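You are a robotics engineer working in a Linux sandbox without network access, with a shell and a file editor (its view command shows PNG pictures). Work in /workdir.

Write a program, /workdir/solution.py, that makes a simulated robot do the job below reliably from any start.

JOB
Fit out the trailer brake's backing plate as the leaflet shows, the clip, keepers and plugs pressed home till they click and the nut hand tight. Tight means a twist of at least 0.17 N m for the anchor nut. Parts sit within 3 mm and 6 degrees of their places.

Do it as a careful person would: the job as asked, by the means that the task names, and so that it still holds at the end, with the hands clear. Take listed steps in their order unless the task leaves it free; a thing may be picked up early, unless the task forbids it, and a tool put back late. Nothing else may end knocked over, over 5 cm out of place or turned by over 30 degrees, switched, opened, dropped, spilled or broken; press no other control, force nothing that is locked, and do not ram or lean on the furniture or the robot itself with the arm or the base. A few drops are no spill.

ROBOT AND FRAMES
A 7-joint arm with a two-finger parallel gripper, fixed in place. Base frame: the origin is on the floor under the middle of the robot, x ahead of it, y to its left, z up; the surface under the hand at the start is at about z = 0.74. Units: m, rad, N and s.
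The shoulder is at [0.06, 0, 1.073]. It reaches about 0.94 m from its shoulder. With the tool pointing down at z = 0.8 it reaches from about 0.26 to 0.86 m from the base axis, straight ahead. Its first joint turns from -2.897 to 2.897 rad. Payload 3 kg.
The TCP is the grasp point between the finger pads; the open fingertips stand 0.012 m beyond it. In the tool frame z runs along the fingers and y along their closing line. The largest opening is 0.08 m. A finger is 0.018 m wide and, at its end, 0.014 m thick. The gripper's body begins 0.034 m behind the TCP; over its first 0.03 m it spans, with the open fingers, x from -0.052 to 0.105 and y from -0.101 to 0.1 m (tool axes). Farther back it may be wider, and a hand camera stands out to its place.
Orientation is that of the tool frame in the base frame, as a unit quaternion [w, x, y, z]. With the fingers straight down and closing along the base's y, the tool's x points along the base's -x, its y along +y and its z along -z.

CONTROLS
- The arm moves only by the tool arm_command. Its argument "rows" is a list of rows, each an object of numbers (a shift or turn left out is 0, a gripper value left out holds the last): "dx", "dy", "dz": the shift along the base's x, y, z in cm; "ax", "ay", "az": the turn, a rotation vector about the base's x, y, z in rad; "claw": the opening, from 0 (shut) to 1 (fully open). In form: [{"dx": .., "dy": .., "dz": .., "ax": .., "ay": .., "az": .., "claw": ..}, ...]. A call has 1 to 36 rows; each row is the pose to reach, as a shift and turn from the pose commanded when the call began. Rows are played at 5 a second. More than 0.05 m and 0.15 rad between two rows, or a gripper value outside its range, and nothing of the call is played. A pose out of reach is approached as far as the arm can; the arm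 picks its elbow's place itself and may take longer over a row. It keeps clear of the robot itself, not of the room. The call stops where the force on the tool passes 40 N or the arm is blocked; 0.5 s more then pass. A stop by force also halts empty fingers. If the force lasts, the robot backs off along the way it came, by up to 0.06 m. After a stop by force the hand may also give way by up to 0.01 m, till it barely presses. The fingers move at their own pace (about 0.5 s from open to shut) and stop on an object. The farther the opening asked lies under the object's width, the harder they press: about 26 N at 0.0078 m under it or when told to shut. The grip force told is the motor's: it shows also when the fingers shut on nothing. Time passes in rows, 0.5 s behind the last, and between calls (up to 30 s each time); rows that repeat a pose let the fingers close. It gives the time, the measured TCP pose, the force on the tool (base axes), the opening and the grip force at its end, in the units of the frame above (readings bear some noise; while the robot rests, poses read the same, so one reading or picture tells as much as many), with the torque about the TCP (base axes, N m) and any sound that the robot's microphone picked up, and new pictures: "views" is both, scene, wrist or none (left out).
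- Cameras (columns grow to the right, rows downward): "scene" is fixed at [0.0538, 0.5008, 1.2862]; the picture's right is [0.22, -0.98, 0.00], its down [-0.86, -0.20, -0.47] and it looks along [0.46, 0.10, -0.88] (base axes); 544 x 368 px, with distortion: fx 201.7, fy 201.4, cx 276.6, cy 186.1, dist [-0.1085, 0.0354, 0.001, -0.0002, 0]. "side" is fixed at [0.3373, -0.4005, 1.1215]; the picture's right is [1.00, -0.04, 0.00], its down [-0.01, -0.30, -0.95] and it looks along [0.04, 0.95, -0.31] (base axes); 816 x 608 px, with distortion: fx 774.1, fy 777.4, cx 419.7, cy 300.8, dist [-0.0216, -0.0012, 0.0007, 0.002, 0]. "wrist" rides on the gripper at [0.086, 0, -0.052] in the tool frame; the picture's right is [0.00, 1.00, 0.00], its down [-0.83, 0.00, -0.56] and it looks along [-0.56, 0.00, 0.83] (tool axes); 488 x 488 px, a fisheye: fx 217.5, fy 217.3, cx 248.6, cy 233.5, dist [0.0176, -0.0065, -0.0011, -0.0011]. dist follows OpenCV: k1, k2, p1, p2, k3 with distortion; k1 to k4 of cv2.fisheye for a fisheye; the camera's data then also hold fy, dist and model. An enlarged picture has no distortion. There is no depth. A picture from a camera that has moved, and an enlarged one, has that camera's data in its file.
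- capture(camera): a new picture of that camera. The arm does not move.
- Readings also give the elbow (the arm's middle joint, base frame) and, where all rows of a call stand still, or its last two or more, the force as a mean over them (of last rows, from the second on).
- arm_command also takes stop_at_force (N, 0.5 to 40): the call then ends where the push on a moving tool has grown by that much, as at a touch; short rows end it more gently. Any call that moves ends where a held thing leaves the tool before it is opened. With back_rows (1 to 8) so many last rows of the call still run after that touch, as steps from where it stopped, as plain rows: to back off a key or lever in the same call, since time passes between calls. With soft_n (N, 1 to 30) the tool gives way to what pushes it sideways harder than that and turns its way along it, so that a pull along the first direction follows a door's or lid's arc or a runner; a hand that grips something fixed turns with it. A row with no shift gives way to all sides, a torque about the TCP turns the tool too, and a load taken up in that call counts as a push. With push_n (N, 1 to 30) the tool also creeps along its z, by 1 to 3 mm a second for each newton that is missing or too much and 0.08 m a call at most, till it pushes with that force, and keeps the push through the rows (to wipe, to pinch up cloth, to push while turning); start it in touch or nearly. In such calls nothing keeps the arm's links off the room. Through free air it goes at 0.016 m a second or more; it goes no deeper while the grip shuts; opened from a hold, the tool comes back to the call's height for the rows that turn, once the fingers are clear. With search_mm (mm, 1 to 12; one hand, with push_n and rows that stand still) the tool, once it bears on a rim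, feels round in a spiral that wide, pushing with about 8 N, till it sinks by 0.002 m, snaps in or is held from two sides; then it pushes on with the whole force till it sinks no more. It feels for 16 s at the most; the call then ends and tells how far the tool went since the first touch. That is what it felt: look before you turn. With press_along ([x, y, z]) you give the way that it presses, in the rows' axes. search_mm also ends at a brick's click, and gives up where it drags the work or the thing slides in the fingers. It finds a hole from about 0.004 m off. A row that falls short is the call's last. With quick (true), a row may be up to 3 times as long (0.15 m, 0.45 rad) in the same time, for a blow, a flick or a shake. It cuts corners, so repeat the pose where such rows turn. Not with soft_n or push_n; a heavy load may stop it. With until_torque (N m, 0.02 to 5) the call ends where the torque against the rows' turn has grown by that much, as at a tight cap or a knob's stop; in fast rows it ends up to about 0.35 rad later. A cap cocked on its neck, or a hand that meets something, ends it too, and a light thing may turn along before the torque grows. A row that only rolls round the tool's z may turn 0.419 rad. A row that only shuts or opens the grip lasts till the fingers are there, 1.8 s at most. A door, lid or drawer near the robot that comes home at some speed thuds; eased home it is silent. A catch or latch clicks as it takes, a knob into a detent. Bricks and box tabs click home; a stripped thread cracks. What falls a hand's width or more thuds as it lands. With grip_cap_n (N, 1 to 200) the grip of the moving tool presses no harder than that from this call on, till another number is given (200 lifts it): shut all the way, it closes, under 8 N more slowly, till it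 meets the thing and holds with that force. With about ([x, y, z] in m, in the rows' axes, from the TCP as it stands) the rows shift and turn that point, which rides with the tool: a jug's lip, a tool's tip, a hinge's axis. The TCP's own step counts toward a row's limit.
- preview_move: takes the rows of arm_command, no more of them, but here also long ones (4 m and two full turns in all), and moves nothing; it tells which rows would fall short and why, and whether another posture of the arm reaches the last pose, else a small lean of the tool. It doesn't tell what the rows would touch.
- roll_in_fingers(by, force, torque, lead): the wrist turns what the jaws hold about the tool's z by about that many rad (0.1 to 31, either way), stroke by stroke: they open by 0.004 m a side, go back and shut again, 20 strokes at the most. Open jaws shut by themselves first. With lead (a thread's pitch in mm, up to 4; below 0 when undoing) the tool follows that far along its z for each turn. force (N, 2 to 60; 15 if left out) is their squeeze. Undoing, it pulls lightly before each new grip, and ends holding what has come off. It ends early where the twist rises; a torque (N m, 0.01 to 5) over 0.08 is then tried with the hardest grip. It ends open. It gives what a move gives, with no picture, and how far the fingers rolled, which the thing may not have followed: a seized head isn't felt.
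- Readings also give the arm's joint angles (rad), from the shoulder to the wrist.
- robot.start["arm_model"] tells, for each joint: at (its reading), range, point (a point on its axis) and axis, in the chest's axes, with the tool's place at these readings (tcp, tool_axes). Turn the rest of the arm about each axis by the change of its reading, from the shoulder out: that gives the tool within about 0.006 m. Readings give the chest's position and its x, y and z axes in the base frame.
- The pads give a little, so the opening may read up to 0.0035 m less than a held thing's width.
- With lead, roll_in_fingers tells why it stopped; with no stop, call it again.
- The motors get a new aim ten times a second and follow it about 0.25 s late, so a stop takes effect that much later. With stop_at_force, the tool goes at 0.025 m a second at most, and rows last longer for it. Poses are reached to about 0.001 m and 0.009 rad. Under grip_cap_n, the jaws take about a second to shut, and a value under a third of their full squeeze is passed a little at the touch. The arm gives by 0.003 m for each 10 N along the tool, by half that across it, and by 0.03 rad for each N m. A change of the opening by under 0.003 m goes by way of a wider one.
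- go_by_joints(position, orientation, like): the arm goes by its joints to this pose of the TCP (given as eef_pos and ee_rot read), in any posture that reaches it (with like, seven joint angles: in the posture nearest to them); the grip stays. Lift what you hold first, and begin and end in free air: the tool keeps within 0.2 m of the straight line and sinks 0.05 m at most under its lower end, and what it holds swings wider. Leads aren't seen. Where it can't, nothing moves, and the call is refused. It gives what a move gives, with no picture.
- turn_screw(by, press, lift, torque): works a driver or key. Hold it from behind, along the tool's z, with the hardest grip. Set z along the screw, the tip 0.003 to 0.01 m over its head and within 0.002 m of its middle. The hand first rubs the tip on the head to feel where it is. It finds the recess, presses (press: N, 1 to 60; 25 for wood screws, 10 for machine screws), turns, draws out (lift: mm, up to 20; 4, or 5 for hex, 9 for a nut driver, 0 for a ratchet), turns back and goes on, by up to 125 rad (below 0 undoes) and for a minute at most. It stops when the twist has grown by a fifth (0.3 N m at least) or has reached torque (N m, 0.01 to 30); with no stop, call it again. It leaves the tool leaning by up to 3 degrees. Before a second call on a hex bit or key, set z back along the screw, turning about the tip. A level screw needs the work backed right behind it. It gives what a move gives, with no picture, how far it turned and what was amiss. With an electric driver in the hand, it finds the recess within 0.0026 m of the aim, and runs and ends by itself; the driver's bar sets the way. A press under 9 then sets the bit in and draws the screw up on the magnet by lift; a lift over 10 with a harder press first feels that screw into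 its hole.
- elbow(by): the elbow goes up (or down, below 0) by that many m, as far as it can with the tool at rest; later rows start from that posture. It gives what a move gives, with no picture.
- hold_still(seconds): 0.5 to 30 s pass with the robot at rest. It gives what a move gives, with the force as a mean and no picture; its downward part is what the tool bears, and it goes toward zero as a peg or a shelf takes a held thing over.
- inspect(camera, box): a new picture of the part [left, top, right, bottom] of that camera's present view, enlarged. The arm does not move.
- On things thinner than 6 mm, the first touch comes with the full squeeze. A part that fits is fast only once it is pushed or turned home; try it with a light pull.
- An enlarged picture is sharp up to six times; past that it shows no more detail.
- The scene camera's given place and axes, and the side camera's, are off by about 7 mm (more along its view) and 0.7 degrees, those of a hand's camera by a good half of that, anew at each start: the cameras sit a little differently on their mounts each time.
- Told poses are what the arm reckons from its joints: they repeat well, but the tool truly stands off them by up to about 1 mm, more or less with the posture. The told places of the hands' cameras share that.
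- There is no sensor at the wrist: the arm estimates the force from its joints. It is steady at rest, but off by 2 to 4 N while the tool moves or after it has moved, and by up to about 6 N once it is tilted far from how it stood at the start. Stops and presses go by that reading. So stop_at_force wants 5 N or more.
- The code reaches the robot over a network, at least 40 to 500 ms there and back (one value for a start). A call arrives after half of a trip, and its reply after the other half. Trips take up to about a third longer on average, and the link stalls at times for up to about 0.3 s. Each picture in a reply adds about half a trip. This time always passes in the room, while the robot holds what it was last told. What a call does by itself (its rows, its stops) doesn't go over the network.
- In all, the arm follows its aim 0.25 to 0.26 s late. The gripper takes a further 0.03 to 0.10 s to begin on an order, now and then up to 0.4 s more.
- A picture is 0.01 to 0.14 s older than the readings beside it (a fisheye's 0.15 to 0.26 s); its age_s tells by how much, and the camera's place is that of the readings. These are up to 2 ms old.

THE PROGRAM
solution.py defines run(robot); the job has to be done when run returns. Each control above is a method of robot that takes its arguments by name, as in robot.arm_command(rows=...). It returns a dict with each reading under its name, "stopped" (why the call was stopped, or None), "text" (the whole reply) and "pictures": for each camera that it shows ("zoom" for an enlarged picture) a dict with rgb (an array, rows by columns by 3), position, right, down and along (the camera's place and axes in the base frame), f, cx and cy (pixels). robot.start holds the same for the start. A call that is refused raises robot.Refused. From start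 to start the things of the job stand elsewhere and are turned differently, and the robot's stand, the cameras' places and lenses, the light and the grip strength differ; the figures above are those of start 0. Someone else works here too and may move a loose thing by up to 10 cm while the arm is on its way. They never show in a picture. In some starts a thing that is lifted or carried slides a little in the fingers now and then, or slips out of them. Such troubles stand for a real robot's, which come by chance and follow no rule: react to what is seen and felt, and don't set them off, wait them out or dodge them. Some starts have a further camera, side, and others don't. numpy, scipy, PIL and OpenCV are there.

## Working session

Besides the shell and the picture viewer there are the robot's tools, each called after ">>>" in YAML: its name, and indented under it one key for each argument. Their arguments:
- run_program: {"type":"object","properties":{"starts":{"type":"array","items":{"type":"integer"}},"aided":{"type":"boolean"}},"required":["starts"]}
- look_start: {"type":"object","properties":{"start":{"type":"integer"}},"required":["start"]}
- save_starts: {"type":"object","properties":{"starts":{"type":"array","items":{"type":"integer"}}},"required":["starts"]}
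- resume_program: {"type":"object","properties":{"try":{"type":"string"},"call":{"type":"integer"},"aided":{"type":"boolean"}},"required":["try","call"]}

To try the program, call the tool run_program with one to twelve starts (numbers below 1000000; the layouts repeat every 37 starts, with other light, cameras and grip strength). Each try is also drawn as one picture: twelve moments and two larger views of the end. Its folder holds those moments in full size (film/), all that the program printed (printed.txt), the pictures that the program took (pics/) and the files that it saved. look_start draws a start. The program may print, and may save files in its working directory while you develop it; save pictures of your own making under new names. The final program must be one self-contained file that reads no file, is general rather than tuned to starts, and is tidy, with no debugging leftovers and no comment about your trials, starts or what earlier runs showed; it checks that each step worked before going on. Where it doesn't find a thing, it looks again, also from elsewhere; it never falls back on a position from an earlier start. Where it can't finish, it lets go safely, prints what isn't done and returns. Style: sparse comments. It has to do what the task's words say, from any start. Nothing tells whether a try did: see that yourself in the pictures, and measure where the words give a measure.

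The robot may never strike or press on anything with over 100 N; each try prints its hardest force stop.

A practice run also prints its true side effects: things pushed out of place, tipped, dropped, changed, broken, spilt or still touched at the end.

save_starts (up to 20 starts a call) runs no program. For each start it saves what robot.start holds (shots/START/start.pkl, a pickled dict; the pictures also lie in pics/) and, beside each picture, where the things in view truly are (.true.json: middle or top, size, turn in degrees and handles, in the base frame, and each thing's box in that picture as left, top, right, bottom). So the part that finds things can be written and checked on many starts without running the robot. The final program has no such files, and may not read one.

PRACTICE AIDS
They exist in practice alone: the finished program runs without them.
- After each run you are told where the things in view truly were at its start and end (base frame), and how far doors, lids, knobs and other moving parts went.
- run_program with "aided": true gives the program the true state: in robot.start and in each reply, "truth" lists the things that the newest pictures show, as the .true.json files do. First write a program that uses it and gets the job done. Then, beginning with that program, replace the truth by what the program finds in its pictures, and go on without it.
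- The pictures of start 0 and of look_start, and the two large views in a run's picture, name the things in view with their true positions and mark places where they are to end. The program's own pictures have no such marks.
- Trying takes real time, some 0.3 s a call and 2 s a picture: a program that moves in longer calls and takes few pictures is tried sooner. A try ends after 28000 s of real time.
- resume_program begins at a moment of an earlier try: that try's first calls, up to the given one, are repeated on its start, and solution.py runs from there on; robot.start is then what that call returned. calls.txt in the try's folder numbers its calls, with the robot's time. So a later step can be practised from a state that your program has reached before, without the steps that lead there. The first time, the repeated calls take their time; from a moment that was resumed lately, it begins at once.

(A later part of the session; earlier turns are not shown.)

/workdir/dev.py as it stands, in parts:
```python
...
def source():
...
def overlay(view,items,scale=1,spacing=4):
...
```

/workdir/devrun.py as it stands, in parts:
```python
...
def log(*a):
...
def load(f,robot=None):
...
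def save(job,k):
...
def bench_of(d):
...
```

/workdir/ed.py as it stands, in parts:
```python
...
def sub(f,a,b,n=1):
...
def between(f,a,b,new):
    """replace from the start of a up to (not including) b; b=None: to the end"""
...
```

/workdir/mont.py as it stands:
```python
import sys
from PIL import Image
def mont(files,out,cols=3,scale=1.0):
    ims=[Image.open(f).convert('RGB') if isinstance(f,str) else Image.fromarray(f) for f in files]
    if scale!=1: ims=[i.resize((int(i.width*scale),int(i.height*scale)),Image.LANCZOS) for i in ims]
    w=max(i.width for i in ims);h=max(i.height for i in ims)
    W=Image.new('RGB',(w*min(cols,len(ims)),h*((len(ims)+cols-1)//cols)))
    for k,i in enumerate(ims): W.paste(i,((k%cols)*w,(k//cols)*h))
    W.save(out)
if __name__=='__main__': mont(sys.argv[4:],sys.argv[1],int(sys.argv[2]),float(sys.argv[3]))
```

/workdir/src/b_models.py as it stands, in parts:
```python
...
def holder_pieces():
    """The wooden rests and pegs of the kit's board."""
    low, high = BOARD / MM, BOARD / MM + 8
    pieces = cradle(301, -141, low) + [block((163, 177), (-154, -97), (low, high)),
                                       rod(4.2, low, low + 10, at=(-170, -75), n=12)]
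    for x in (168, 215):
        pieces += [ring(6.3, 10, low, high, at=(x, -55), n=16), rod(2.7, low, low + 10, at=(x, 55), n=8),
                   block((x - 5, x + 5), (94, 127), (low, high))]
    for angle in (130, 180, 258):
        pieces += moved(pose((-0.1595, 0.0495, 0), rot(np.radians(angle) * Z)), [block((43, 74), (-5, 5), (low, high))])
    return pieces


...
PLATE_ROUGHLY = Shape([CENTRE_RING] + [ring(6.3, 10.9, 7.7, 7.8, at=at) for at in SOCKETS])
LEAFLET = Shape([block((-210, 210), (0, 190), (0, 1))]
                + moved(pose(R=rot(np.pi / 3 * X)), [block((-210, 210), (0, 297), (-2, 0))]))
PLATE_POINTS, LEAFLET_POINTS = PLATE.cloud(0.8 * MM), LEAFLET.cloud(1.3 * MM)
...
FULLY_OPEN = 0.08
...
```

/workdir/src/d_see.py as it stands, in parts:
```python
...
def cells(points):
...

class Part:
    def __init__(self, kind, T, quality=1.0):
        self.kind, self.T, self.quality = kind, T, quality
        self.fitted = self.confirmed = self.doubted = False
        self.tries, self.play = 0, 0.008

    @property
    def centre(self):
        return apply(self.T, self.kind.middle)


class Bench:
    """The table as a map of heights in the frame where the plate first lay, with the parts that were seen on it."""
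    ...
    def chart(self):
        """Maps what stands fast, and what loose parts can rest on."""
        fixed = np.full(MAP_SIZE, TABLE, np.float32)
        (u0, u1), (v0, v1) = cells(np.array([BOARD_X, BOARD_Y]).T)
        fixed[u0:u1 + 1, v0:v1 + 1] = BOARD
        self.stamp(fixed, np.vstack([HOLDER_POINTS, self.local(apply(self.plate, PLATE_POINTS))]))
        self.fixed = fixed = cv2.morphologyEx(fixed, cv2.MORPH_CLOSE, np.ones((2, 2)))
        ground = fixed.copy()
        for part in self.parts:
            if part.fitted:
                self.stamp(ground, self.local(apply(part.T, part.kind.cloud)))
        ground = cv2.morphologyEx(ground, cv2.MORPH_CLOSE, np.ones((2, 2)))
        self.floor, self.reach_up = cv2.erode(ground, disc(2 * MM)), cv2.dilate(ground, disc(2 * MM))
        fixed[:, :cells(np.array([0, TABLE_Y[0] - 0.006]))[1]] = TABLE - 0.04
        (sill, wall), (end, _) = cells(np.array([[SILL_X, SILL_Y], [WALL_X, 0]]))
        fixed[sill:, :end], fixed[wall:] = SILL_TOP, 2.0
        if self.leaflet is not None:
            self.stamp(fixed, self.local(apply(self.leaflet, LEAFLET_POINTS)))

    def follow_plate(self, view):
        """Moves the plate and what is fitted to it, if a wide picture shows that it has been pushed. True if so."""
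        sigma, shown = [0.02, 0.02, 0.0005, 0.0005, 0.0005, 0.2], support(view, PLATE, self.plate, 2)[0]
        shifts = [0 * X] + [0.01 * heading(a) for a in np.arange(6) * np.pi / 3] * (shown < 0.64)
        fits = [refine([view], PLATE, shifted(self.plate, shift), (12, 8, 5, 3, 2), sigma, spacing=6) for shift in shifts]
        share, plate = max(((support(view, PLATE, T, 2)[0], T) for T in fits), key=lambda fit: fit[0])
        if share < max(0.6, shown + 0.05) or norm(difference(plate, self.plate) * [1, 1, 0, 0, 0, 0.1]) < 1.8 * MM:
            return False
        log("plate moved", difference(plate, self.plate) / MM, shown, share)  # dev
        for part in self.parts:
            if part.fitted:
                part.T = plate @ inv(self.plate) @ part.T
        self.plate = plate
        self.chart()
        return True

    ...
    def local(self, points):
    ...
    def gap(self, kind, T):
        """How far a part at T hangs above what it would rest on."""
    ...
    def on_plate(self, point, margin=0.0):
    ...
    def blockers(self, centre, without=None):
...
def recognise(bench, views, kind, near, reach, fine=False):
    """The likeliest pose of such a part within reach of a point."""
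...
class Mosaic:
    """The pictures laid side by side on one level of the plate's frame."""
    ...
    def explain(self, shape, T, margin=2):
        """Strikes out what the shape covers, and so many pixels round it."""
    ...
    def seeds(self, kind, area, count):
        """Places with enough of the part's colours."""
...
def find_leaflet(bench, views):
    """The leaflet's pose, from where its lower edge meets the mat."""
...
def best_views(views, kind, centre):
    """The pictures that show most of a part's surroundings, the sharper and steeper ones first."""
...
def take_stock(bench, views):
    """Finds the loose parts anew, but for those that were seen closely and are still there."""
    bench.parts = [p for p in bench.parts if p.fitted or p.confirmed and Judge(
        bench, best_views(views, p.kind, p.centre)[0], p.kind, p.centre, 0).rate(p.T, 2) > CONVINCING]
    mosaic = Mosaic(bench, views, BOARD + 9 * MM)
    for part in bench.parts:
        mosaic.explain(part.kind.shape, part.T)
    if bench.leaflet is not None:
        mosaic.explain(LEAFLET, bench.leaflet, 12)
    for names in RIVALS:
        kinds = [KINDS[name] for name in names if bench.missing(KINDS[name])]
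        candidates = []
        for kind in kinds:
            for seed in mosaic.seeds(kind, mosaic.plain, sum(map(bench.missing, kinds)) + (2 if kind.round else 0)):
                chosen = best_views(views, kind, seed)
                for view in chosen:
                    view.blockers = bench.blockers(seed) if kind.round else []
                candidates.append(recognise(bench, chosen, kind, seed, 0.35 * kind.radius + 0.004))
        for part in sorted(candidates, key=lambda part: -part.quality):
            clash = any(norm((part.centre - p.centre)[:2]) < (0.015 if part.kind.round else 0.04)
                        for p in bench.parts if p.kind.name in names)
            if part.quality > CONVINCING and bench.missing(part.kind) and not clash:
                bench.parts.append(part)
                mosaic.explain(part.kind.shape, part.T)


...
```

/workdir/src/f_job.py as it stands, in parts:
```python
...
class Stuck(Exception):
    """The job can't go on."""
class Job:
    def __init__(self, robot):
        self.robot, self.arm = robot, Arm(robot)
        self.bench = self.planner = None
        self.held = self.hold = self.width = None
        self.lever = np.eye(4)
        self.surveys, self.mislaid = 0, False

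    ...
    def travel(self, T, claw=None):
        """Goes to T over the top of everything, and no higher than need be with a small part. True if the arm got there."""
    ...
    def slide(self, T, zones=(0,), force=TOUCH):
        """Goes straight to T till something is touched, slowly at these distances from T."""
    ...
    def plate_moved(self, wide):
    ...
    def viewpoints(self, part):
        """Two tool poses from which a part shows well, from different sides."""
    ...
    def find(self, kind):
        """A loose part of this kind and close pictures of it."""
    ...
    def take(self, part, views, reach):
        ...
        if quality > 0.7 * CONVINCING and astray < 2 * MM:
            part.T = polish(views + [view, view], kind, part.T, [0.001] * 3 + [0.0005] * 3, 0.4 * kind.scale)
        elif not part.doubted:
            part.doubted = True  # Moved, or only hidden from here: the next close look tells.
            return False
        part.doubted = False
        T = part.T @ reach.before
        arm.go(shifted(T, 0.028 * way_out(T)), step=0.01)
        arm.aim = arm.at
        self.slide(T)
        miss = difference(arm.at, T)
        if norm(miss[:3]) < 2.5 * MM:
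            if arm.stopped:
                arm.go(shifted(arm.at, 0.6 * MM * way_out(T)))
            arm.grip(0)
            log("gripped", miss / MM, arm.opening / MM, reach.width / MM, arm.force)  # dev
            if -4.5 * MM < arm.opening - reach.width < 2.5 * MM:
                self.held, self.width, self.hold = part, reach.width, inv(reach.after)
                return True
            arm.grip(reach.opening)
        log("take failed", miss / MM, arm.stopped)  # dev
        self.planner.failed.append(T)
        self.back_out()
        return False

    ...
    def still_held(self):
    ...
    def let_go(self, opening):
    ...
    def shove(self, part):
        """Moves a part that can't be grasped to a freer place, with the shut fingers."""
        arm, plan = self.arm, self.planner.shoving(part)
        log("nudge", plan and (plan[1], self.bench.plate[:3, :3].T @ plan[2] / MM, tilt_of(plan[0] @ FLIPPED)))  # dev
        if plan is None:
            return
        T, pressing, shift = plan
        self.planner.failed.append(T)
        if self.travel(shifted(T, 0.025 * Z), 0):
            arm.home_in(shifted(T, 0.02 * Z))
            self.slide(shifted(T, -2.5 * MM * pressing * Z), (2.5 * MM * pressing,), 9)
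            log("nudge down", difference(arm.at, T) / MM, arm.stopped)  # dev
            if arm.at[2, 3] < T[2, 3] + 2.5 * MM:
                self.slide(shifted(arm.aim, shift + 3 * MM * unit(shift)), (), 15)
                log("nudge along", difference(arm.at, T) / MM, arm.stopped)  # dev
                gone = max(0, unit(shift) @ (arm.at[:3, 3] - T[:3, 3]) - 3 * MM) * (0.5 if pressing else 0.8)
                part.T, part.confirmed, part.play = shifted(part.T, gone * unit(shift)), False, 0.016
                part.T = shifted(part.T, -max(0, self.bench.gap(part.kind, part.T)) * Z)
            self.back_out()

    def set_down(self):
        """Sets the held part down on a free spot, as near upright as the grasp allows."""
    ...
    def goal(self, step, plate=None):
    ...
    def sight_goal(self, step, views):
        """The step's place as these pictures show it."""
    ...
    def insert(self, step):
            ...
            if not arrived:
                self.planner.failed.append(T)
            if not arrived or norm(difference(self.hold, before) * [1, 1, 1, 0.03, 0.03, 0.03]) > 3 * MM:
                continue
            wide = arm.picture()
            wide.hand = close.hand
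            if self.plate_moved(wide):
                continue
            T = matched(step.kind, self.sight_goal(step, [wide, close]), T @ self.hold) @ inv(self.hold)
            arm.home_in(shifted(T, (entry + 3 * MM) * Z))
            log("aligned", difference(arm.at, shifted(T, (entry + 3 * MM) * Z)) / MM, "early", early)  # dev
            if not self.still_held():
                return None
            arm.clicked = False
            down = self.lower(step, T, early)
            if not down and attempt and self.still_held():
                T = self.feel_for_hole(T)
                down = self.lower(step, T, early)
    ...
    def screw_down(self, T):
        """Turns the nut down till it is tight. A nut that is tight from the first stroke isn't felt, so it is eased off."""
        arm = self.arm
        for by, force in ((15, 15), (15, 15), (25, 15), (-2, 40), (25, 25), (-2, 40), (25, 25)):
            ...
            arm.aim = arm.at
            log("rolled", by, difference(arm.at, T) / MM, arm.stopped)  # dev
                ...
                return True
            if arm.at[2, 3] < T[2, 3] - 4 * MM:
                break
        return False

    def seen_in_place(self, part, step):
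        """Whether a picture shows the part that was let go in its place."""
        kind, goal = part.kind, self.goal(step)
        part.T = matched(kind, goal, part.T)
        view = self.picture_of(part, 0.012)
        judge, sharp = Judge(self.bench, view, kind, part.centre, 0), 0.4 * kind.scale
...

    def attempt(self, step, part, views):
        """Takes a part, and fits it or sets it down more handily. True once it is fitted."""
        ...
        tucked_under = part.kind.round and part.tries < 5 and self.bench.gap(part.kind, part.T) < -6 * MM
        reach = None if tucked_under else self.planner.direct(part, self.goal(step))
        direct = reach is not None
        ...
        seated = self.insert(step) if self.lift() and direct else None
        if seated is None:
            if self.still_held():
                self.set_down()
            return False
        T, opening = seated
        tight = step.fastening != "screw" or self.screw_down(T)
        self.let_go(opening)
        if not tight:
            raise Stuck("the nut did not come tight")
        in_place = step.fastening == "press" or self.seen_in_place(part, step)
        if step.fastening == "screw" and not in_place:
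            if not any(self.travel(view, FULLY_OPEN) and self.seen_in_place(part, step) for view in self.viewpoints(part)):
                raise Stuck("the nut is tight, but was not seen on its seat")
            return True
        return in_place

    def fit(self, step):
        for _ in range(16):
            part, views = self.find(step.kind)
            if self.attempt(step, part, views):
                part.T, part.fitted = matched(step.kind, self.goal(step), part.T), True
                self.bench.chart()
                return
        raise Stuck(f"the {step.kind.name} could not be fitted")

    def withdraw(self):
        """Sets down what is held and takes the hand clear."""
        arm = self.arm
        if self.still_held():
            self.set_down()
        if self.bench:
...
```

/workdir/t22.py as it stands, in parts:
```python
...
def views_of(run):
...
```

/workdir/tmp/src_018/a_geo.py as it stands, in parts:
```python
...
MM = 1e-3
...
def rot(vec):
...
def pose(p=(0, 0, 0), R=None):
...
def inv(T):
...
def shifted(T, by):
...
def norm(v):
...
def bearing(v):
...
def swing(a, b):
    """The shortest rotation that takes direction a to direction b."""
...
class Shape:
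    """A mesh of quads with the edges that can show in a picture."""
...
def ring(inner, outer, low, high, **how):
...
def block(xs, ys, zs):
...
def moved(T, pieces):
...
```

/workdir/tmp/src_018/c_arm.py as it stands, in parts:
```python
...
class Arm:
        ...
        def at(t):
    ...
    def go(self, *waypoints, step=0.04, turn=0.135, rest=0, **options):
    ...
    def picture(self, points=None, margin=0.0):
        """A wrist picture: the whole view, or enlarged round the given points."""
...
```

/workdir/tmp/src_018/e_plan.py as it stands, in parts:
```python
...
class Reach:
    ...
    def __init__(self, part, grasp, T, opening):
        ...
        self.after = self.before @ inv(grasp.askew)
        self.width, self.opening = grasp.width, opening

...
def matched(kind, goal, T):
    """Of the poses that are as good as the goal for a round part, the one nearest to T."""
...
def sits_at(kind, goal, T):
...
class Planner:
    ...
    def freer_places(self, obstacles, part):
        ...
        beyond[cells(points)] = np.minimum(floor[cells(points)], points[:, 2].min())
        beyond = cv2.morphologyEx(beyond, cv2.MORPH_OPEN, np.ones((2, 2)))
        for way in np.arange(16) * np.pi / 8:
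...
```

```bash
cd /workdir && cat > t26.py <<'EOF'
import devrun,sys,numpy as np
from devrun import *
from dev import Image
ims=[]
run=sys.argv[1]; kind=KINDS[sys.argv[2]]
for n in sys.argv[3:]:
    d=load(f'runs/{run}/keep/{n}_survey.pkl'); b=bench_of(d); views=d['views']
    b.parts=[p for p in b.parts if p.fitted or p.confirmed]
    m=Mosaic(b,views,BOARD+9*MM)
    for p in b.parts: m.explain(p.kind.shape,p.T)
    if b.leaflet is not None: m.explain(LEAFLET,b.leaflet,12)
    rgb=np.zeros(m.source.shape+(3,),np.uint8)
    for k,v in enumerate(m.views): rgb[m.source==k]=v.rgb[m.px[m.source==k][:,1],m.px[m.source==k][:,0]]
    rgb[~(m.open&m.plain)]//=2
    rgb=cv2.resize(rgb,None,fx=2,fy=2)
    for j,s in enumerate(m.seeds(kind,m.plain,8)):
        ch=best_views(views,kind,s)
        for v in ch: v.blockers=b.blockers(s)
        p=recognise(b,ch,kind,s,0.35*kind.radius+0.004); l=b.local(s)
        print(n,j,(l/MM).round(),round(p.quality,2),(b.local(p.centre)/MM).round(),len(ch))
        cv2.circle(rgb,(int((l[0]-TABLE_X[0])/MM),int((l[1]-TABLE_Y[0]+0.02)/MM)),16,(255,0,255),1)
    ims.append(rgb[::-1])
Image.fromarray(np.vstack(ims)).save('tmp/s.png')
EOF
python3 t26.py 018_start25 nut 1036 1084
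```

```text
1036 0 [-280.  329.   -3.] 0.41 [-286.  332.   -8.] 1
1036 1 [-282.  347.   -3.] 0.45 [-295.  367.   -7.] 1
1036 2 [-290.  375.   -3.] 0.02 [-283.  378.   -8.] 1
1036 3 [-274.  367.   -3.] 0.19 [-271.  369.   -8.] 1
1036 4 [334.  -7.  -3.] 0.68 [332.  -7.  -6.] 2
1036 5 [-302.  389.   -3.] 0.01 [-296.  400.   -8.] 1
1084 0 [-276.  379.   -3.] 0.41 [-283.  403.   -8.] 1
1084 1 [-276.  361.   -3.] 0.51 [-281.  383.   -8.] 1
1084 2 [-278.  343.   -3.] 0.41 [-277.  337.   -7.] 1
1084 3 [334.  -9.  -3.] 0.65 [331.  -7.  -6.] 2
1084 4 [-278.  325.   -3.] 0.41 [-275.  318.   -7.] 1
1084 5 [-278.  307.   -3.] 0.41 [-274.  300.   -8.] 1
```

View /workdir/tmp/s.png

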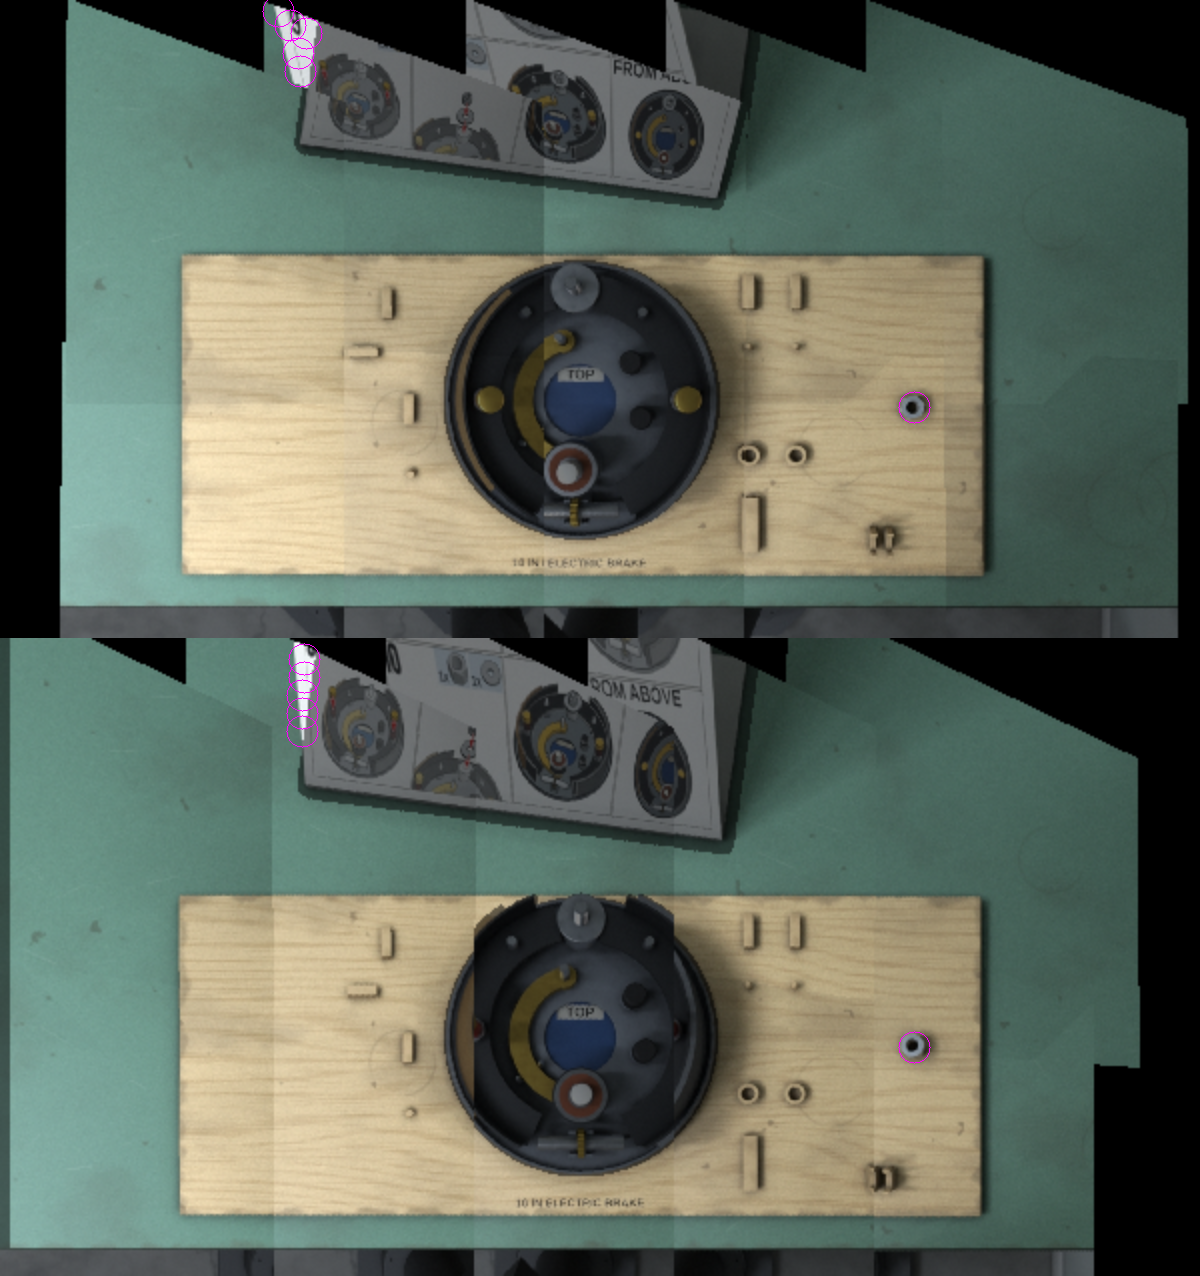

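```bash
cd /workdir && cat > t27.py <<'EOF'
import sys,glob
from t22 import *
import devrun
from dev import Image
ims=[]
for run in sys.argv[1:]:
    vs=views_of('runs/'+run); sw=vs[7:22]
    st=devrun.load(f'runs/{run}/state/00.pkl'); M=st['arm']['mount_error']
    for v in sw: v.cam=v.told@M; v.white=st['arm']['white']
    b=Bench(st['plate']); b.leaflet=find_leaflet(b,sw)
    m=Mosaic(b,sw,BOARD+9*MM)
    m.explain(LEAFLET,b.leaflet,12)
    rgb=np.zeros(m.source.shape+(3,),np.uint8)
    for k,v in enumerate(m.views): rgb[m.source==k]=v.rgb[m.px[m.source==k][:,1],m.px[m.source==k][:,0]]
    rgb[~(m.open&m.plain)]//=2
    L=inv(b.frame)@b.leaflet; print(run,(L[:3,3]/MM).round(),round(np.degrees(bearing(L[:3,0])),1))
    ims.append(rgb[::-1][:150])
Image.fromarray(np.vstack([np.hstack(ims[k:k+2]) for k in range(0,len(ims),2)])).save('tmp/s.png')
EOF
OMP_NUM_THREADS=1 python3 t27.py $(ls runs | grep 018_)
```

```text
018_start25 [-68. 239. -21.] -8.0
018_start26 [ 16. 243. -21.] -6.3
018_start27 [ -6. 255. -21.] 14.3
018_start28 [122. 225. -21.] 7.4
018_start29 [-32. 241. -21.] -2.9
018_start30 [-34. 223. -21.] -6.3
018_start31 [ 22. 231. -21.] 4.0
018_start32 [ 22. 253. -21.] -1.1
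018_start33 [-16. 237. -21.] -9.7
018_start34 [-30. 223. -21.] 0.6
018_start35 [-92. 223. -21.] 2.3
018_start36 [108. 229. -21.] 0.6
```

View /workdir/tmp/s.png

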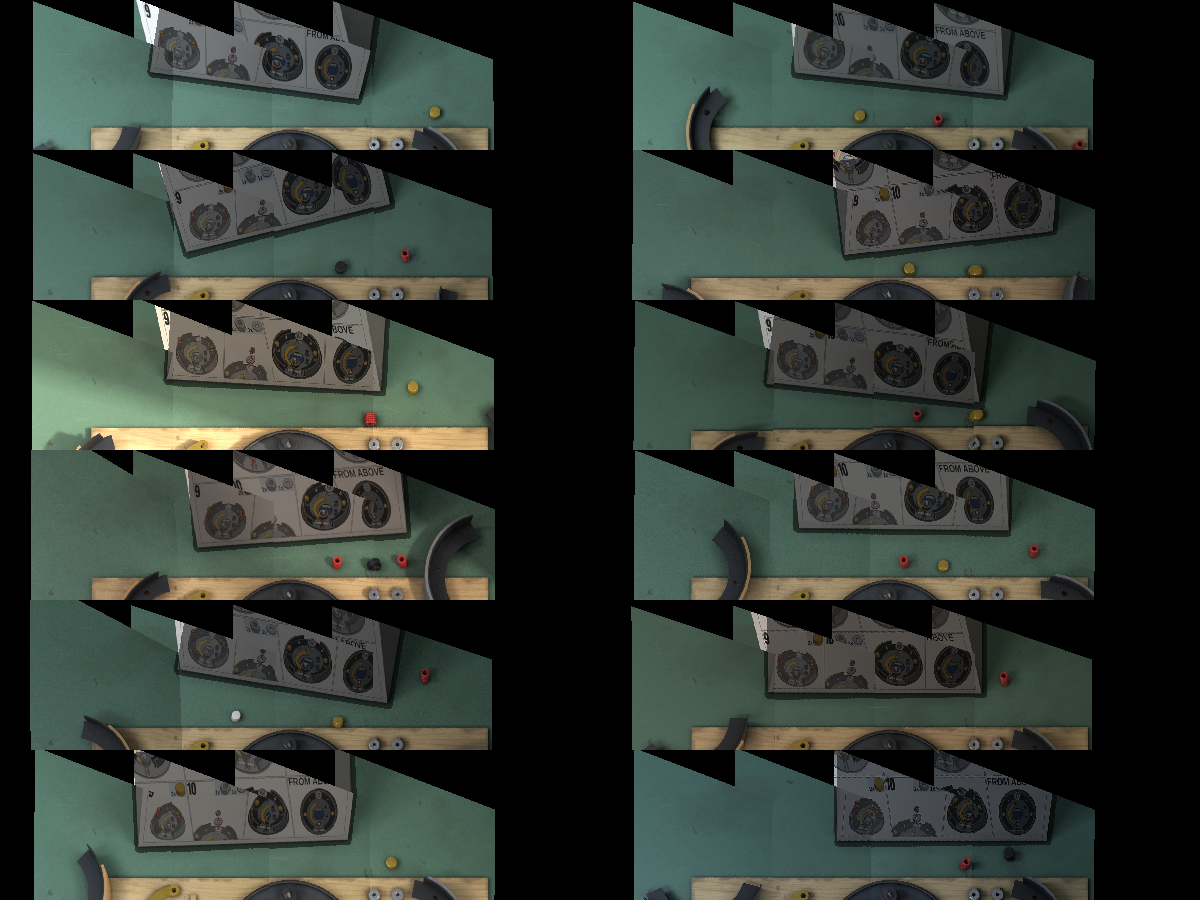

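```bash
cd /workdir && cat > t28.py <<'EOF'
import sys,glob
from t22 import *
import devrun
from dev import Image,overlay
ims=[]
for run in sys.argv[1:]:
    vs=views_of('runs/'+run); sw=vs[7:22]
    st=devrun.load(f'runs/{run}/state/00.pkl'); M=st['arm']['mount_error']
    for v in sw: v.cam=v.told@M; v.white=st['arm']['white']
    row=[]
    for v in (sw[3],sw[5],sw[6]):
        im=overlay(v,[(LEAFLET,st['leaflet'])],1,3); row.append(np.pad(im,((0,488-im.shape[0]),(0,488-im.shape[1]),(0,0))))
    ims.append(np.hstack(row))
Image.fromarray(np.vstack(ims)).save('tmp/s.png')
EOF
OMP_NUM_THREADS=1 python3 t28.py 018_start25 018_start29
```

```text
(no output)
```

View /workdir/tmp/s.png

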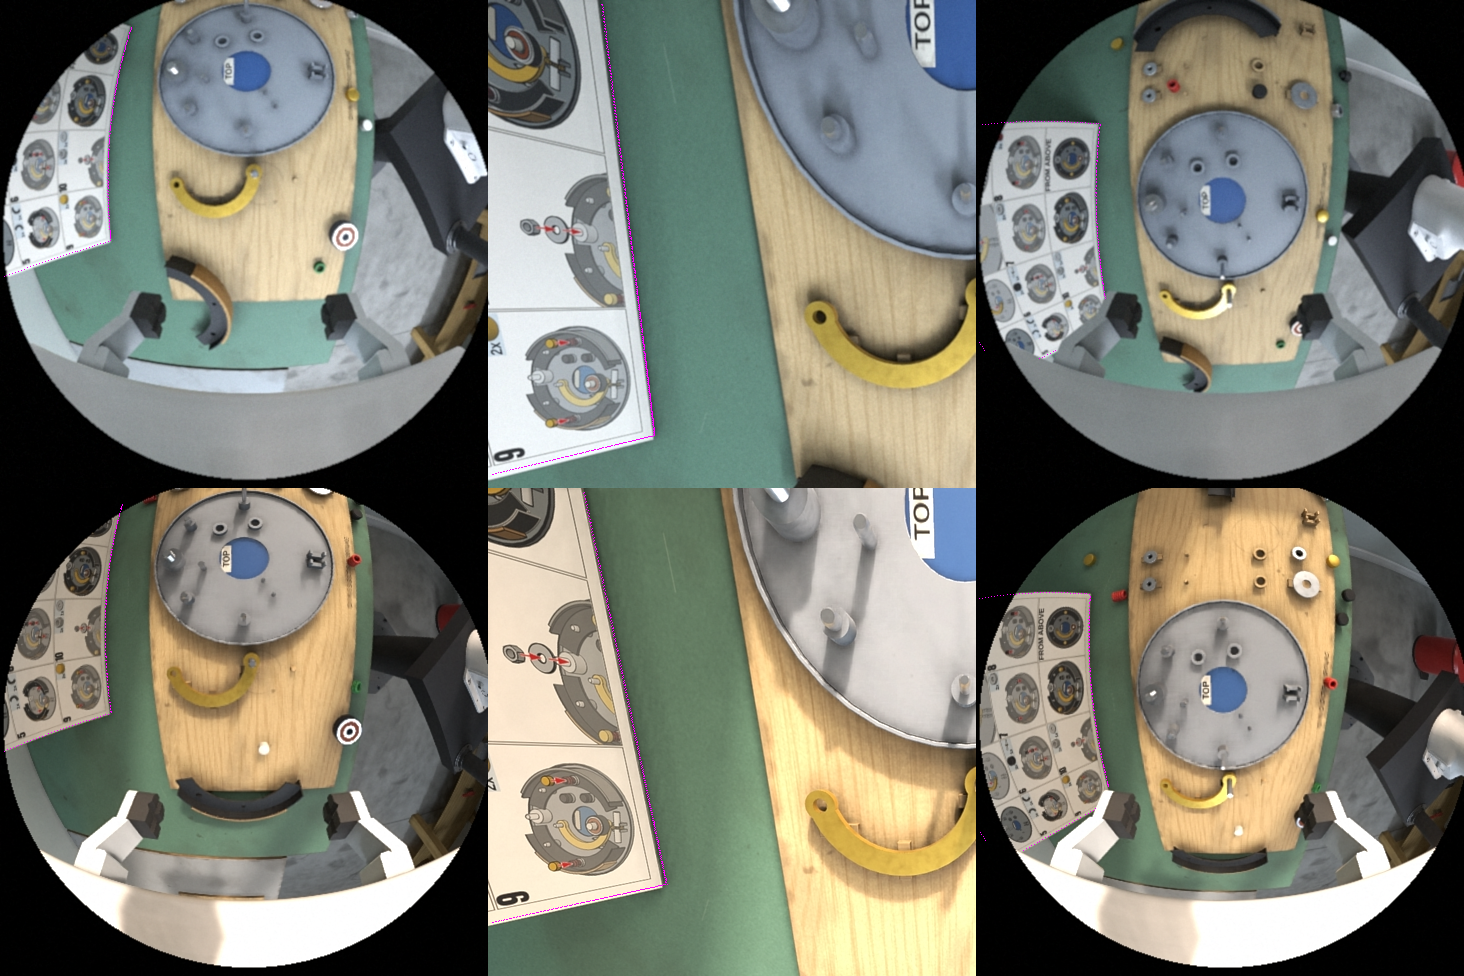

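```bash
cd /workdir && cat > e1.py <<'EOF'
from ed import *
sub(B,'''LEAFLET = Shape([block((-210, 210), (0, 190), (0, 1))]
                + moved(pose(R=rot(np.pi / 3 * X)), [block((-210, 210), (0, 297), (-2, 0))]))''',
'''LEAFLET = Shape([block((-210, 210), (0, 190), (0, 1))] + moved(pose(R=rot(np.pi / 3 * X)), [
    block((x, x + 70), (y, y + 50), (-2, 0)) for x in range(-210, 210, 70) for y in range(0, 300, 50)]))''')
sub(B,"ring(6.3, 10, low, high, at=(x, -55), n=16)","ring(8, 10, low, high, at=(x, -55), n=16)")
sub(D,'''class Part:
''','''def closed(heights):
    """The map with its gaps of one cell filled."""
    square = np.ones((2, 2))
    return cv2.erode(cv2.dilate(heights, square, anchor=(0, 0)), square, anchor=(1, 1))


class Part:
''')
sub(D,"cv2.morphologyEx(fixed, cv2.MORPH_CLOSE, np.ones((2, 2)))","closed(fixed)")
sub(D,"cv2.morphologyEx(ground, cv2.MORPH_CLOSE, np.ones((2, 2)))","closed(ground)")
sub(E,"cv2.morphologyEx(beyond, cv2.MORPH_OPEN, np.ones((2, 2)))","-closed(-beyond)")
sub(D,"+ (2 if kind.round else 0)):","+ (3 if kind.round else 0)):")
sub(D,"< 1.8 * MM:\n            return False","< 2.2 * MM:\n            return False")
sub(E,"self.width, self.opening = grasp.width, opening","self.width, self.span, self.opening = grasp.width, grasp.span, opening")
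sub(F,"if -4.5 * MM < arm.opening - reach.width < 2.5 * MM:","if reach.width - 4.5 * MM < arm.opening < reach.span + 2.5 * MM:")
sub(F,"if arm.at[2, 3] < T[2, 3] + 2.5 * MM:\n                self.slide(shifted(arm.aim, shift","if arm.at[2, 3] < T[2, 3] + (4 if pressing else 2.5) * MM:\n                self.slide(shifted(arm.aim, shift")
sub(F,'''            arm.aim = arm.at
            log("rolled", by''','''            arm.aim, arm.claw = arm.at, arm.opening
            log("rolled", by''')
sub(F,'''            if arm.at[2, 3] < T[2, 3] - 4 * MM:
                break
''','''            high = arm.at[2, 3] - T[2, 3]
            if high < -4 * MM:
                break
            arm.go(pose(T[:3, 3] + min(high, 4 * MM) * Z, swing(arm.at[:3, 2], T[:3, 2]) @ arm.at[:3, :3]), step=0.002)
''')
between(F,'''    def seen_in_place(self, part, step):''','''        part.T = matched(kind, goal, part.T)
''','''    def seen_at(self, part, goal):
        """Whether a picture from here shows the part at the goal."""
        kind = part.kind
''')
between(F,'''    def attempt(self, step, part, views):''','''        reach = None if tucked_under else self.planner.direct''','''    def found_in_place(self, part, step):
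        """Whether the part shows in the step's place from some side."""
        part.T = matched(part.kind, self.goal(step), part.T)
        for T in self.viewpoints(part):
            if self.travel(T, FULLY_OPEN):
                wide = self.arm.picture()
                self.plate_moved(wide)
                if self.seen_at(part, self.sight_goal(step, [wide])):
                    return True
        return False

    def attempt(self, step, part, views):
        """Takes a part, and fits it or sets it down more handily. True once it is fitted."""
        if step.fastening is None and sits_at(step.kind, self.goal(step), part.T):
            return True
        tucked_under = (part.kind.round and part.tries < 5 and self.bench.on_plate(part.centre, 0.02)
                        and self.bench.gap(part.kind, part.T) < -6 * MM)
''')
between(F,'''        if seated is None:
''','''    def withdraw(self):''','''        if seated is None:
            if self.still_held():
                self.set_down()
            elif step.fastening is None and norm((self.arm.at @ self.hold - self.goal(step))[:2, 3]) < 0.012:
                if self.found_in_place(part, step):
                    self.bench.parts.append(part)
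                    self.mislaid = False
                    return True
            return False
        T, opening = seated
        tight = step.fastening != "screw" or self.screw_down(T)
        self.let_go(opening)
        if not tight:
            raise Stuck("the nut did not come tight")
        if step.fastening == "press" or self.seen_at(part, self.sighted) or self.found_in_place(part, step):
            return True
        if step.fastening == "screw":
            raise Stuck("the nut is tight, but was not seen on its seat")
        return False

    def fit(self, step):
        for _ in range(16):
            part, views = self.find(step.kind)
            if self.attempt(step, part, views):
                part.T, part.fitted = matched(step.kind, self.goal(step), part.T), True
                self.bench.chart()
                return
        raise Stuck(f"the {step.kind.name} could not be fitted")

''')
sub(F,'''            T = matched(step.kind, self.sight_goal(step, [wide, close]), T @ self.hold) @ inv(self.hold)
''','''            self.sighted = self.sight_goal(step, [wide, close])
            T = matched(step.kind, self.sighted, T @ self.hold) @ inv(self.hold)
''')
sub(F,"self.held = self.hold = self.width = None","self.held = self.hold = self.width = self.sighted = None")
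EOF
PYTHONPATH=. python3 e1.py && sed -n '/def seen_at/,/def attempt/p' src/f_job.py && python3 - <<'EOF'
import time; t=time.time()
from devrun import *
print(time.time()-t,len(LEAFLET_POINTS))
a=np.zeros((9,9),np.float32); a[3,3]=a[3,5]=1; print(closed(a)[2:6].astype(int))
d=load(f'runs/018_start25/keep/0550_examine.pkl'); b=bench_of(d)
i,j=cells(np.array([0.168,-0.055])); print((b.floor[i-12:i+13,j-12:j+13].max()/MM), np.argwhere(b.fixed[i-12:i+13,j-12:j+13]>-0.005).mean(0))
EOF
python3 t26.py 018_start25 nut 1036 1084
```

```text
    def seen_at(self, part, goal):
        """Whether a picture from here shows the part at the goal."""
        kind = part.kind
        part.T = matched(kind, goal, part.T)
        view = self.picture_of(part, 0.012)
        judge, sharp = Judge(self.bench, view, kind, part.centre, 0), 0.4 * kind.scale
        fits = [polish([view], kind, part.T @ spun(spin), [1 * MM] * 3 + [0.01, 0.01, 0.01 + 0.1 * kind.round], sharp)
                for spin in ((0, 0.26, 0.52, 0.78) if kind.name == "nut" else (0,))]
        fit = max(fits, key=judge.rate)
        edges = support(view.facing(part.centre, 1.3 * kind.radius, sharp), kind.shape, fit)[0]
        keep("check", [view], self, kind.name, part.T, fit)  # dev
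        log("check", round(judge.rate(fit), 2), round(edges, 2), difference(fit, part.T) / MM)  # dev
        return judge.rate(fit) + edges > 0.68 and sits_at(kind, goal, fit)

    def found_in_place(self, part, step):
        """Whether the part shows in the step's place from some side."""
        part.T = matched(part.kind, self.goal(step), part.T)
        for T in self.viewpoints(part):
            if self.travel(T, FULLY_OPEN):
                wide = self.arm.picture()
                self.plate_moved(wide)
                if self.seen_at(part, self.sight_goal(step, [wide])):
                    return True
        return False

    def attempt(self, step, part, views):
1.305708646774292 251451
[[0 0 0 0 0 0 0 0 0]
 [0 0 0 1 1 1 0 0 0]
 [0 0 0 0 0 0 0 0 0]
 [0 0 0 0 0 0 0 0 0]]
-11.699999 [12. 12.]
1036 0 [334.  -7.  -3.] 0.68 [332.  -7.  -6.] 2
1084 0 [334.  -9.  -3.] 0.65 [331.  -7.  -6.] 2
```

```bash
cd /workdir && cat solution.py && for r in runs/01[5-8]_*; do echo -n "$r:$(grep -c ' lost ' $r/log.txt) "; done
```

```text
import sys; sys.path.insert(0,'/workdir')
import devrun
from devrun import *
def run(robot):
    play(robot)
runs/015_start11:0 runs/015_start2:0 runs/016_start15:7 runs/016_start16:8 runs/016_start17:7 runs/016_start18:10 runs/016_start2:3 runs/016_start20:6 runs/016_start21:8 runs/016_start22:8 runs/017_start17:1 runs/017_start18:2 runs/017_start23:0 runs/017_start24:2 runs/018_start25:4 runs/018_start26:0 runs/018_start27:0 runs/018_start28:0 runs/018_start29:0 runs/018_start30:0 runs/018_start31:0 runs/018_start32:1 runs/018_start33:0 runs/018_start34:0 runs/018_start35:0 runs/018_start36:1 
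```

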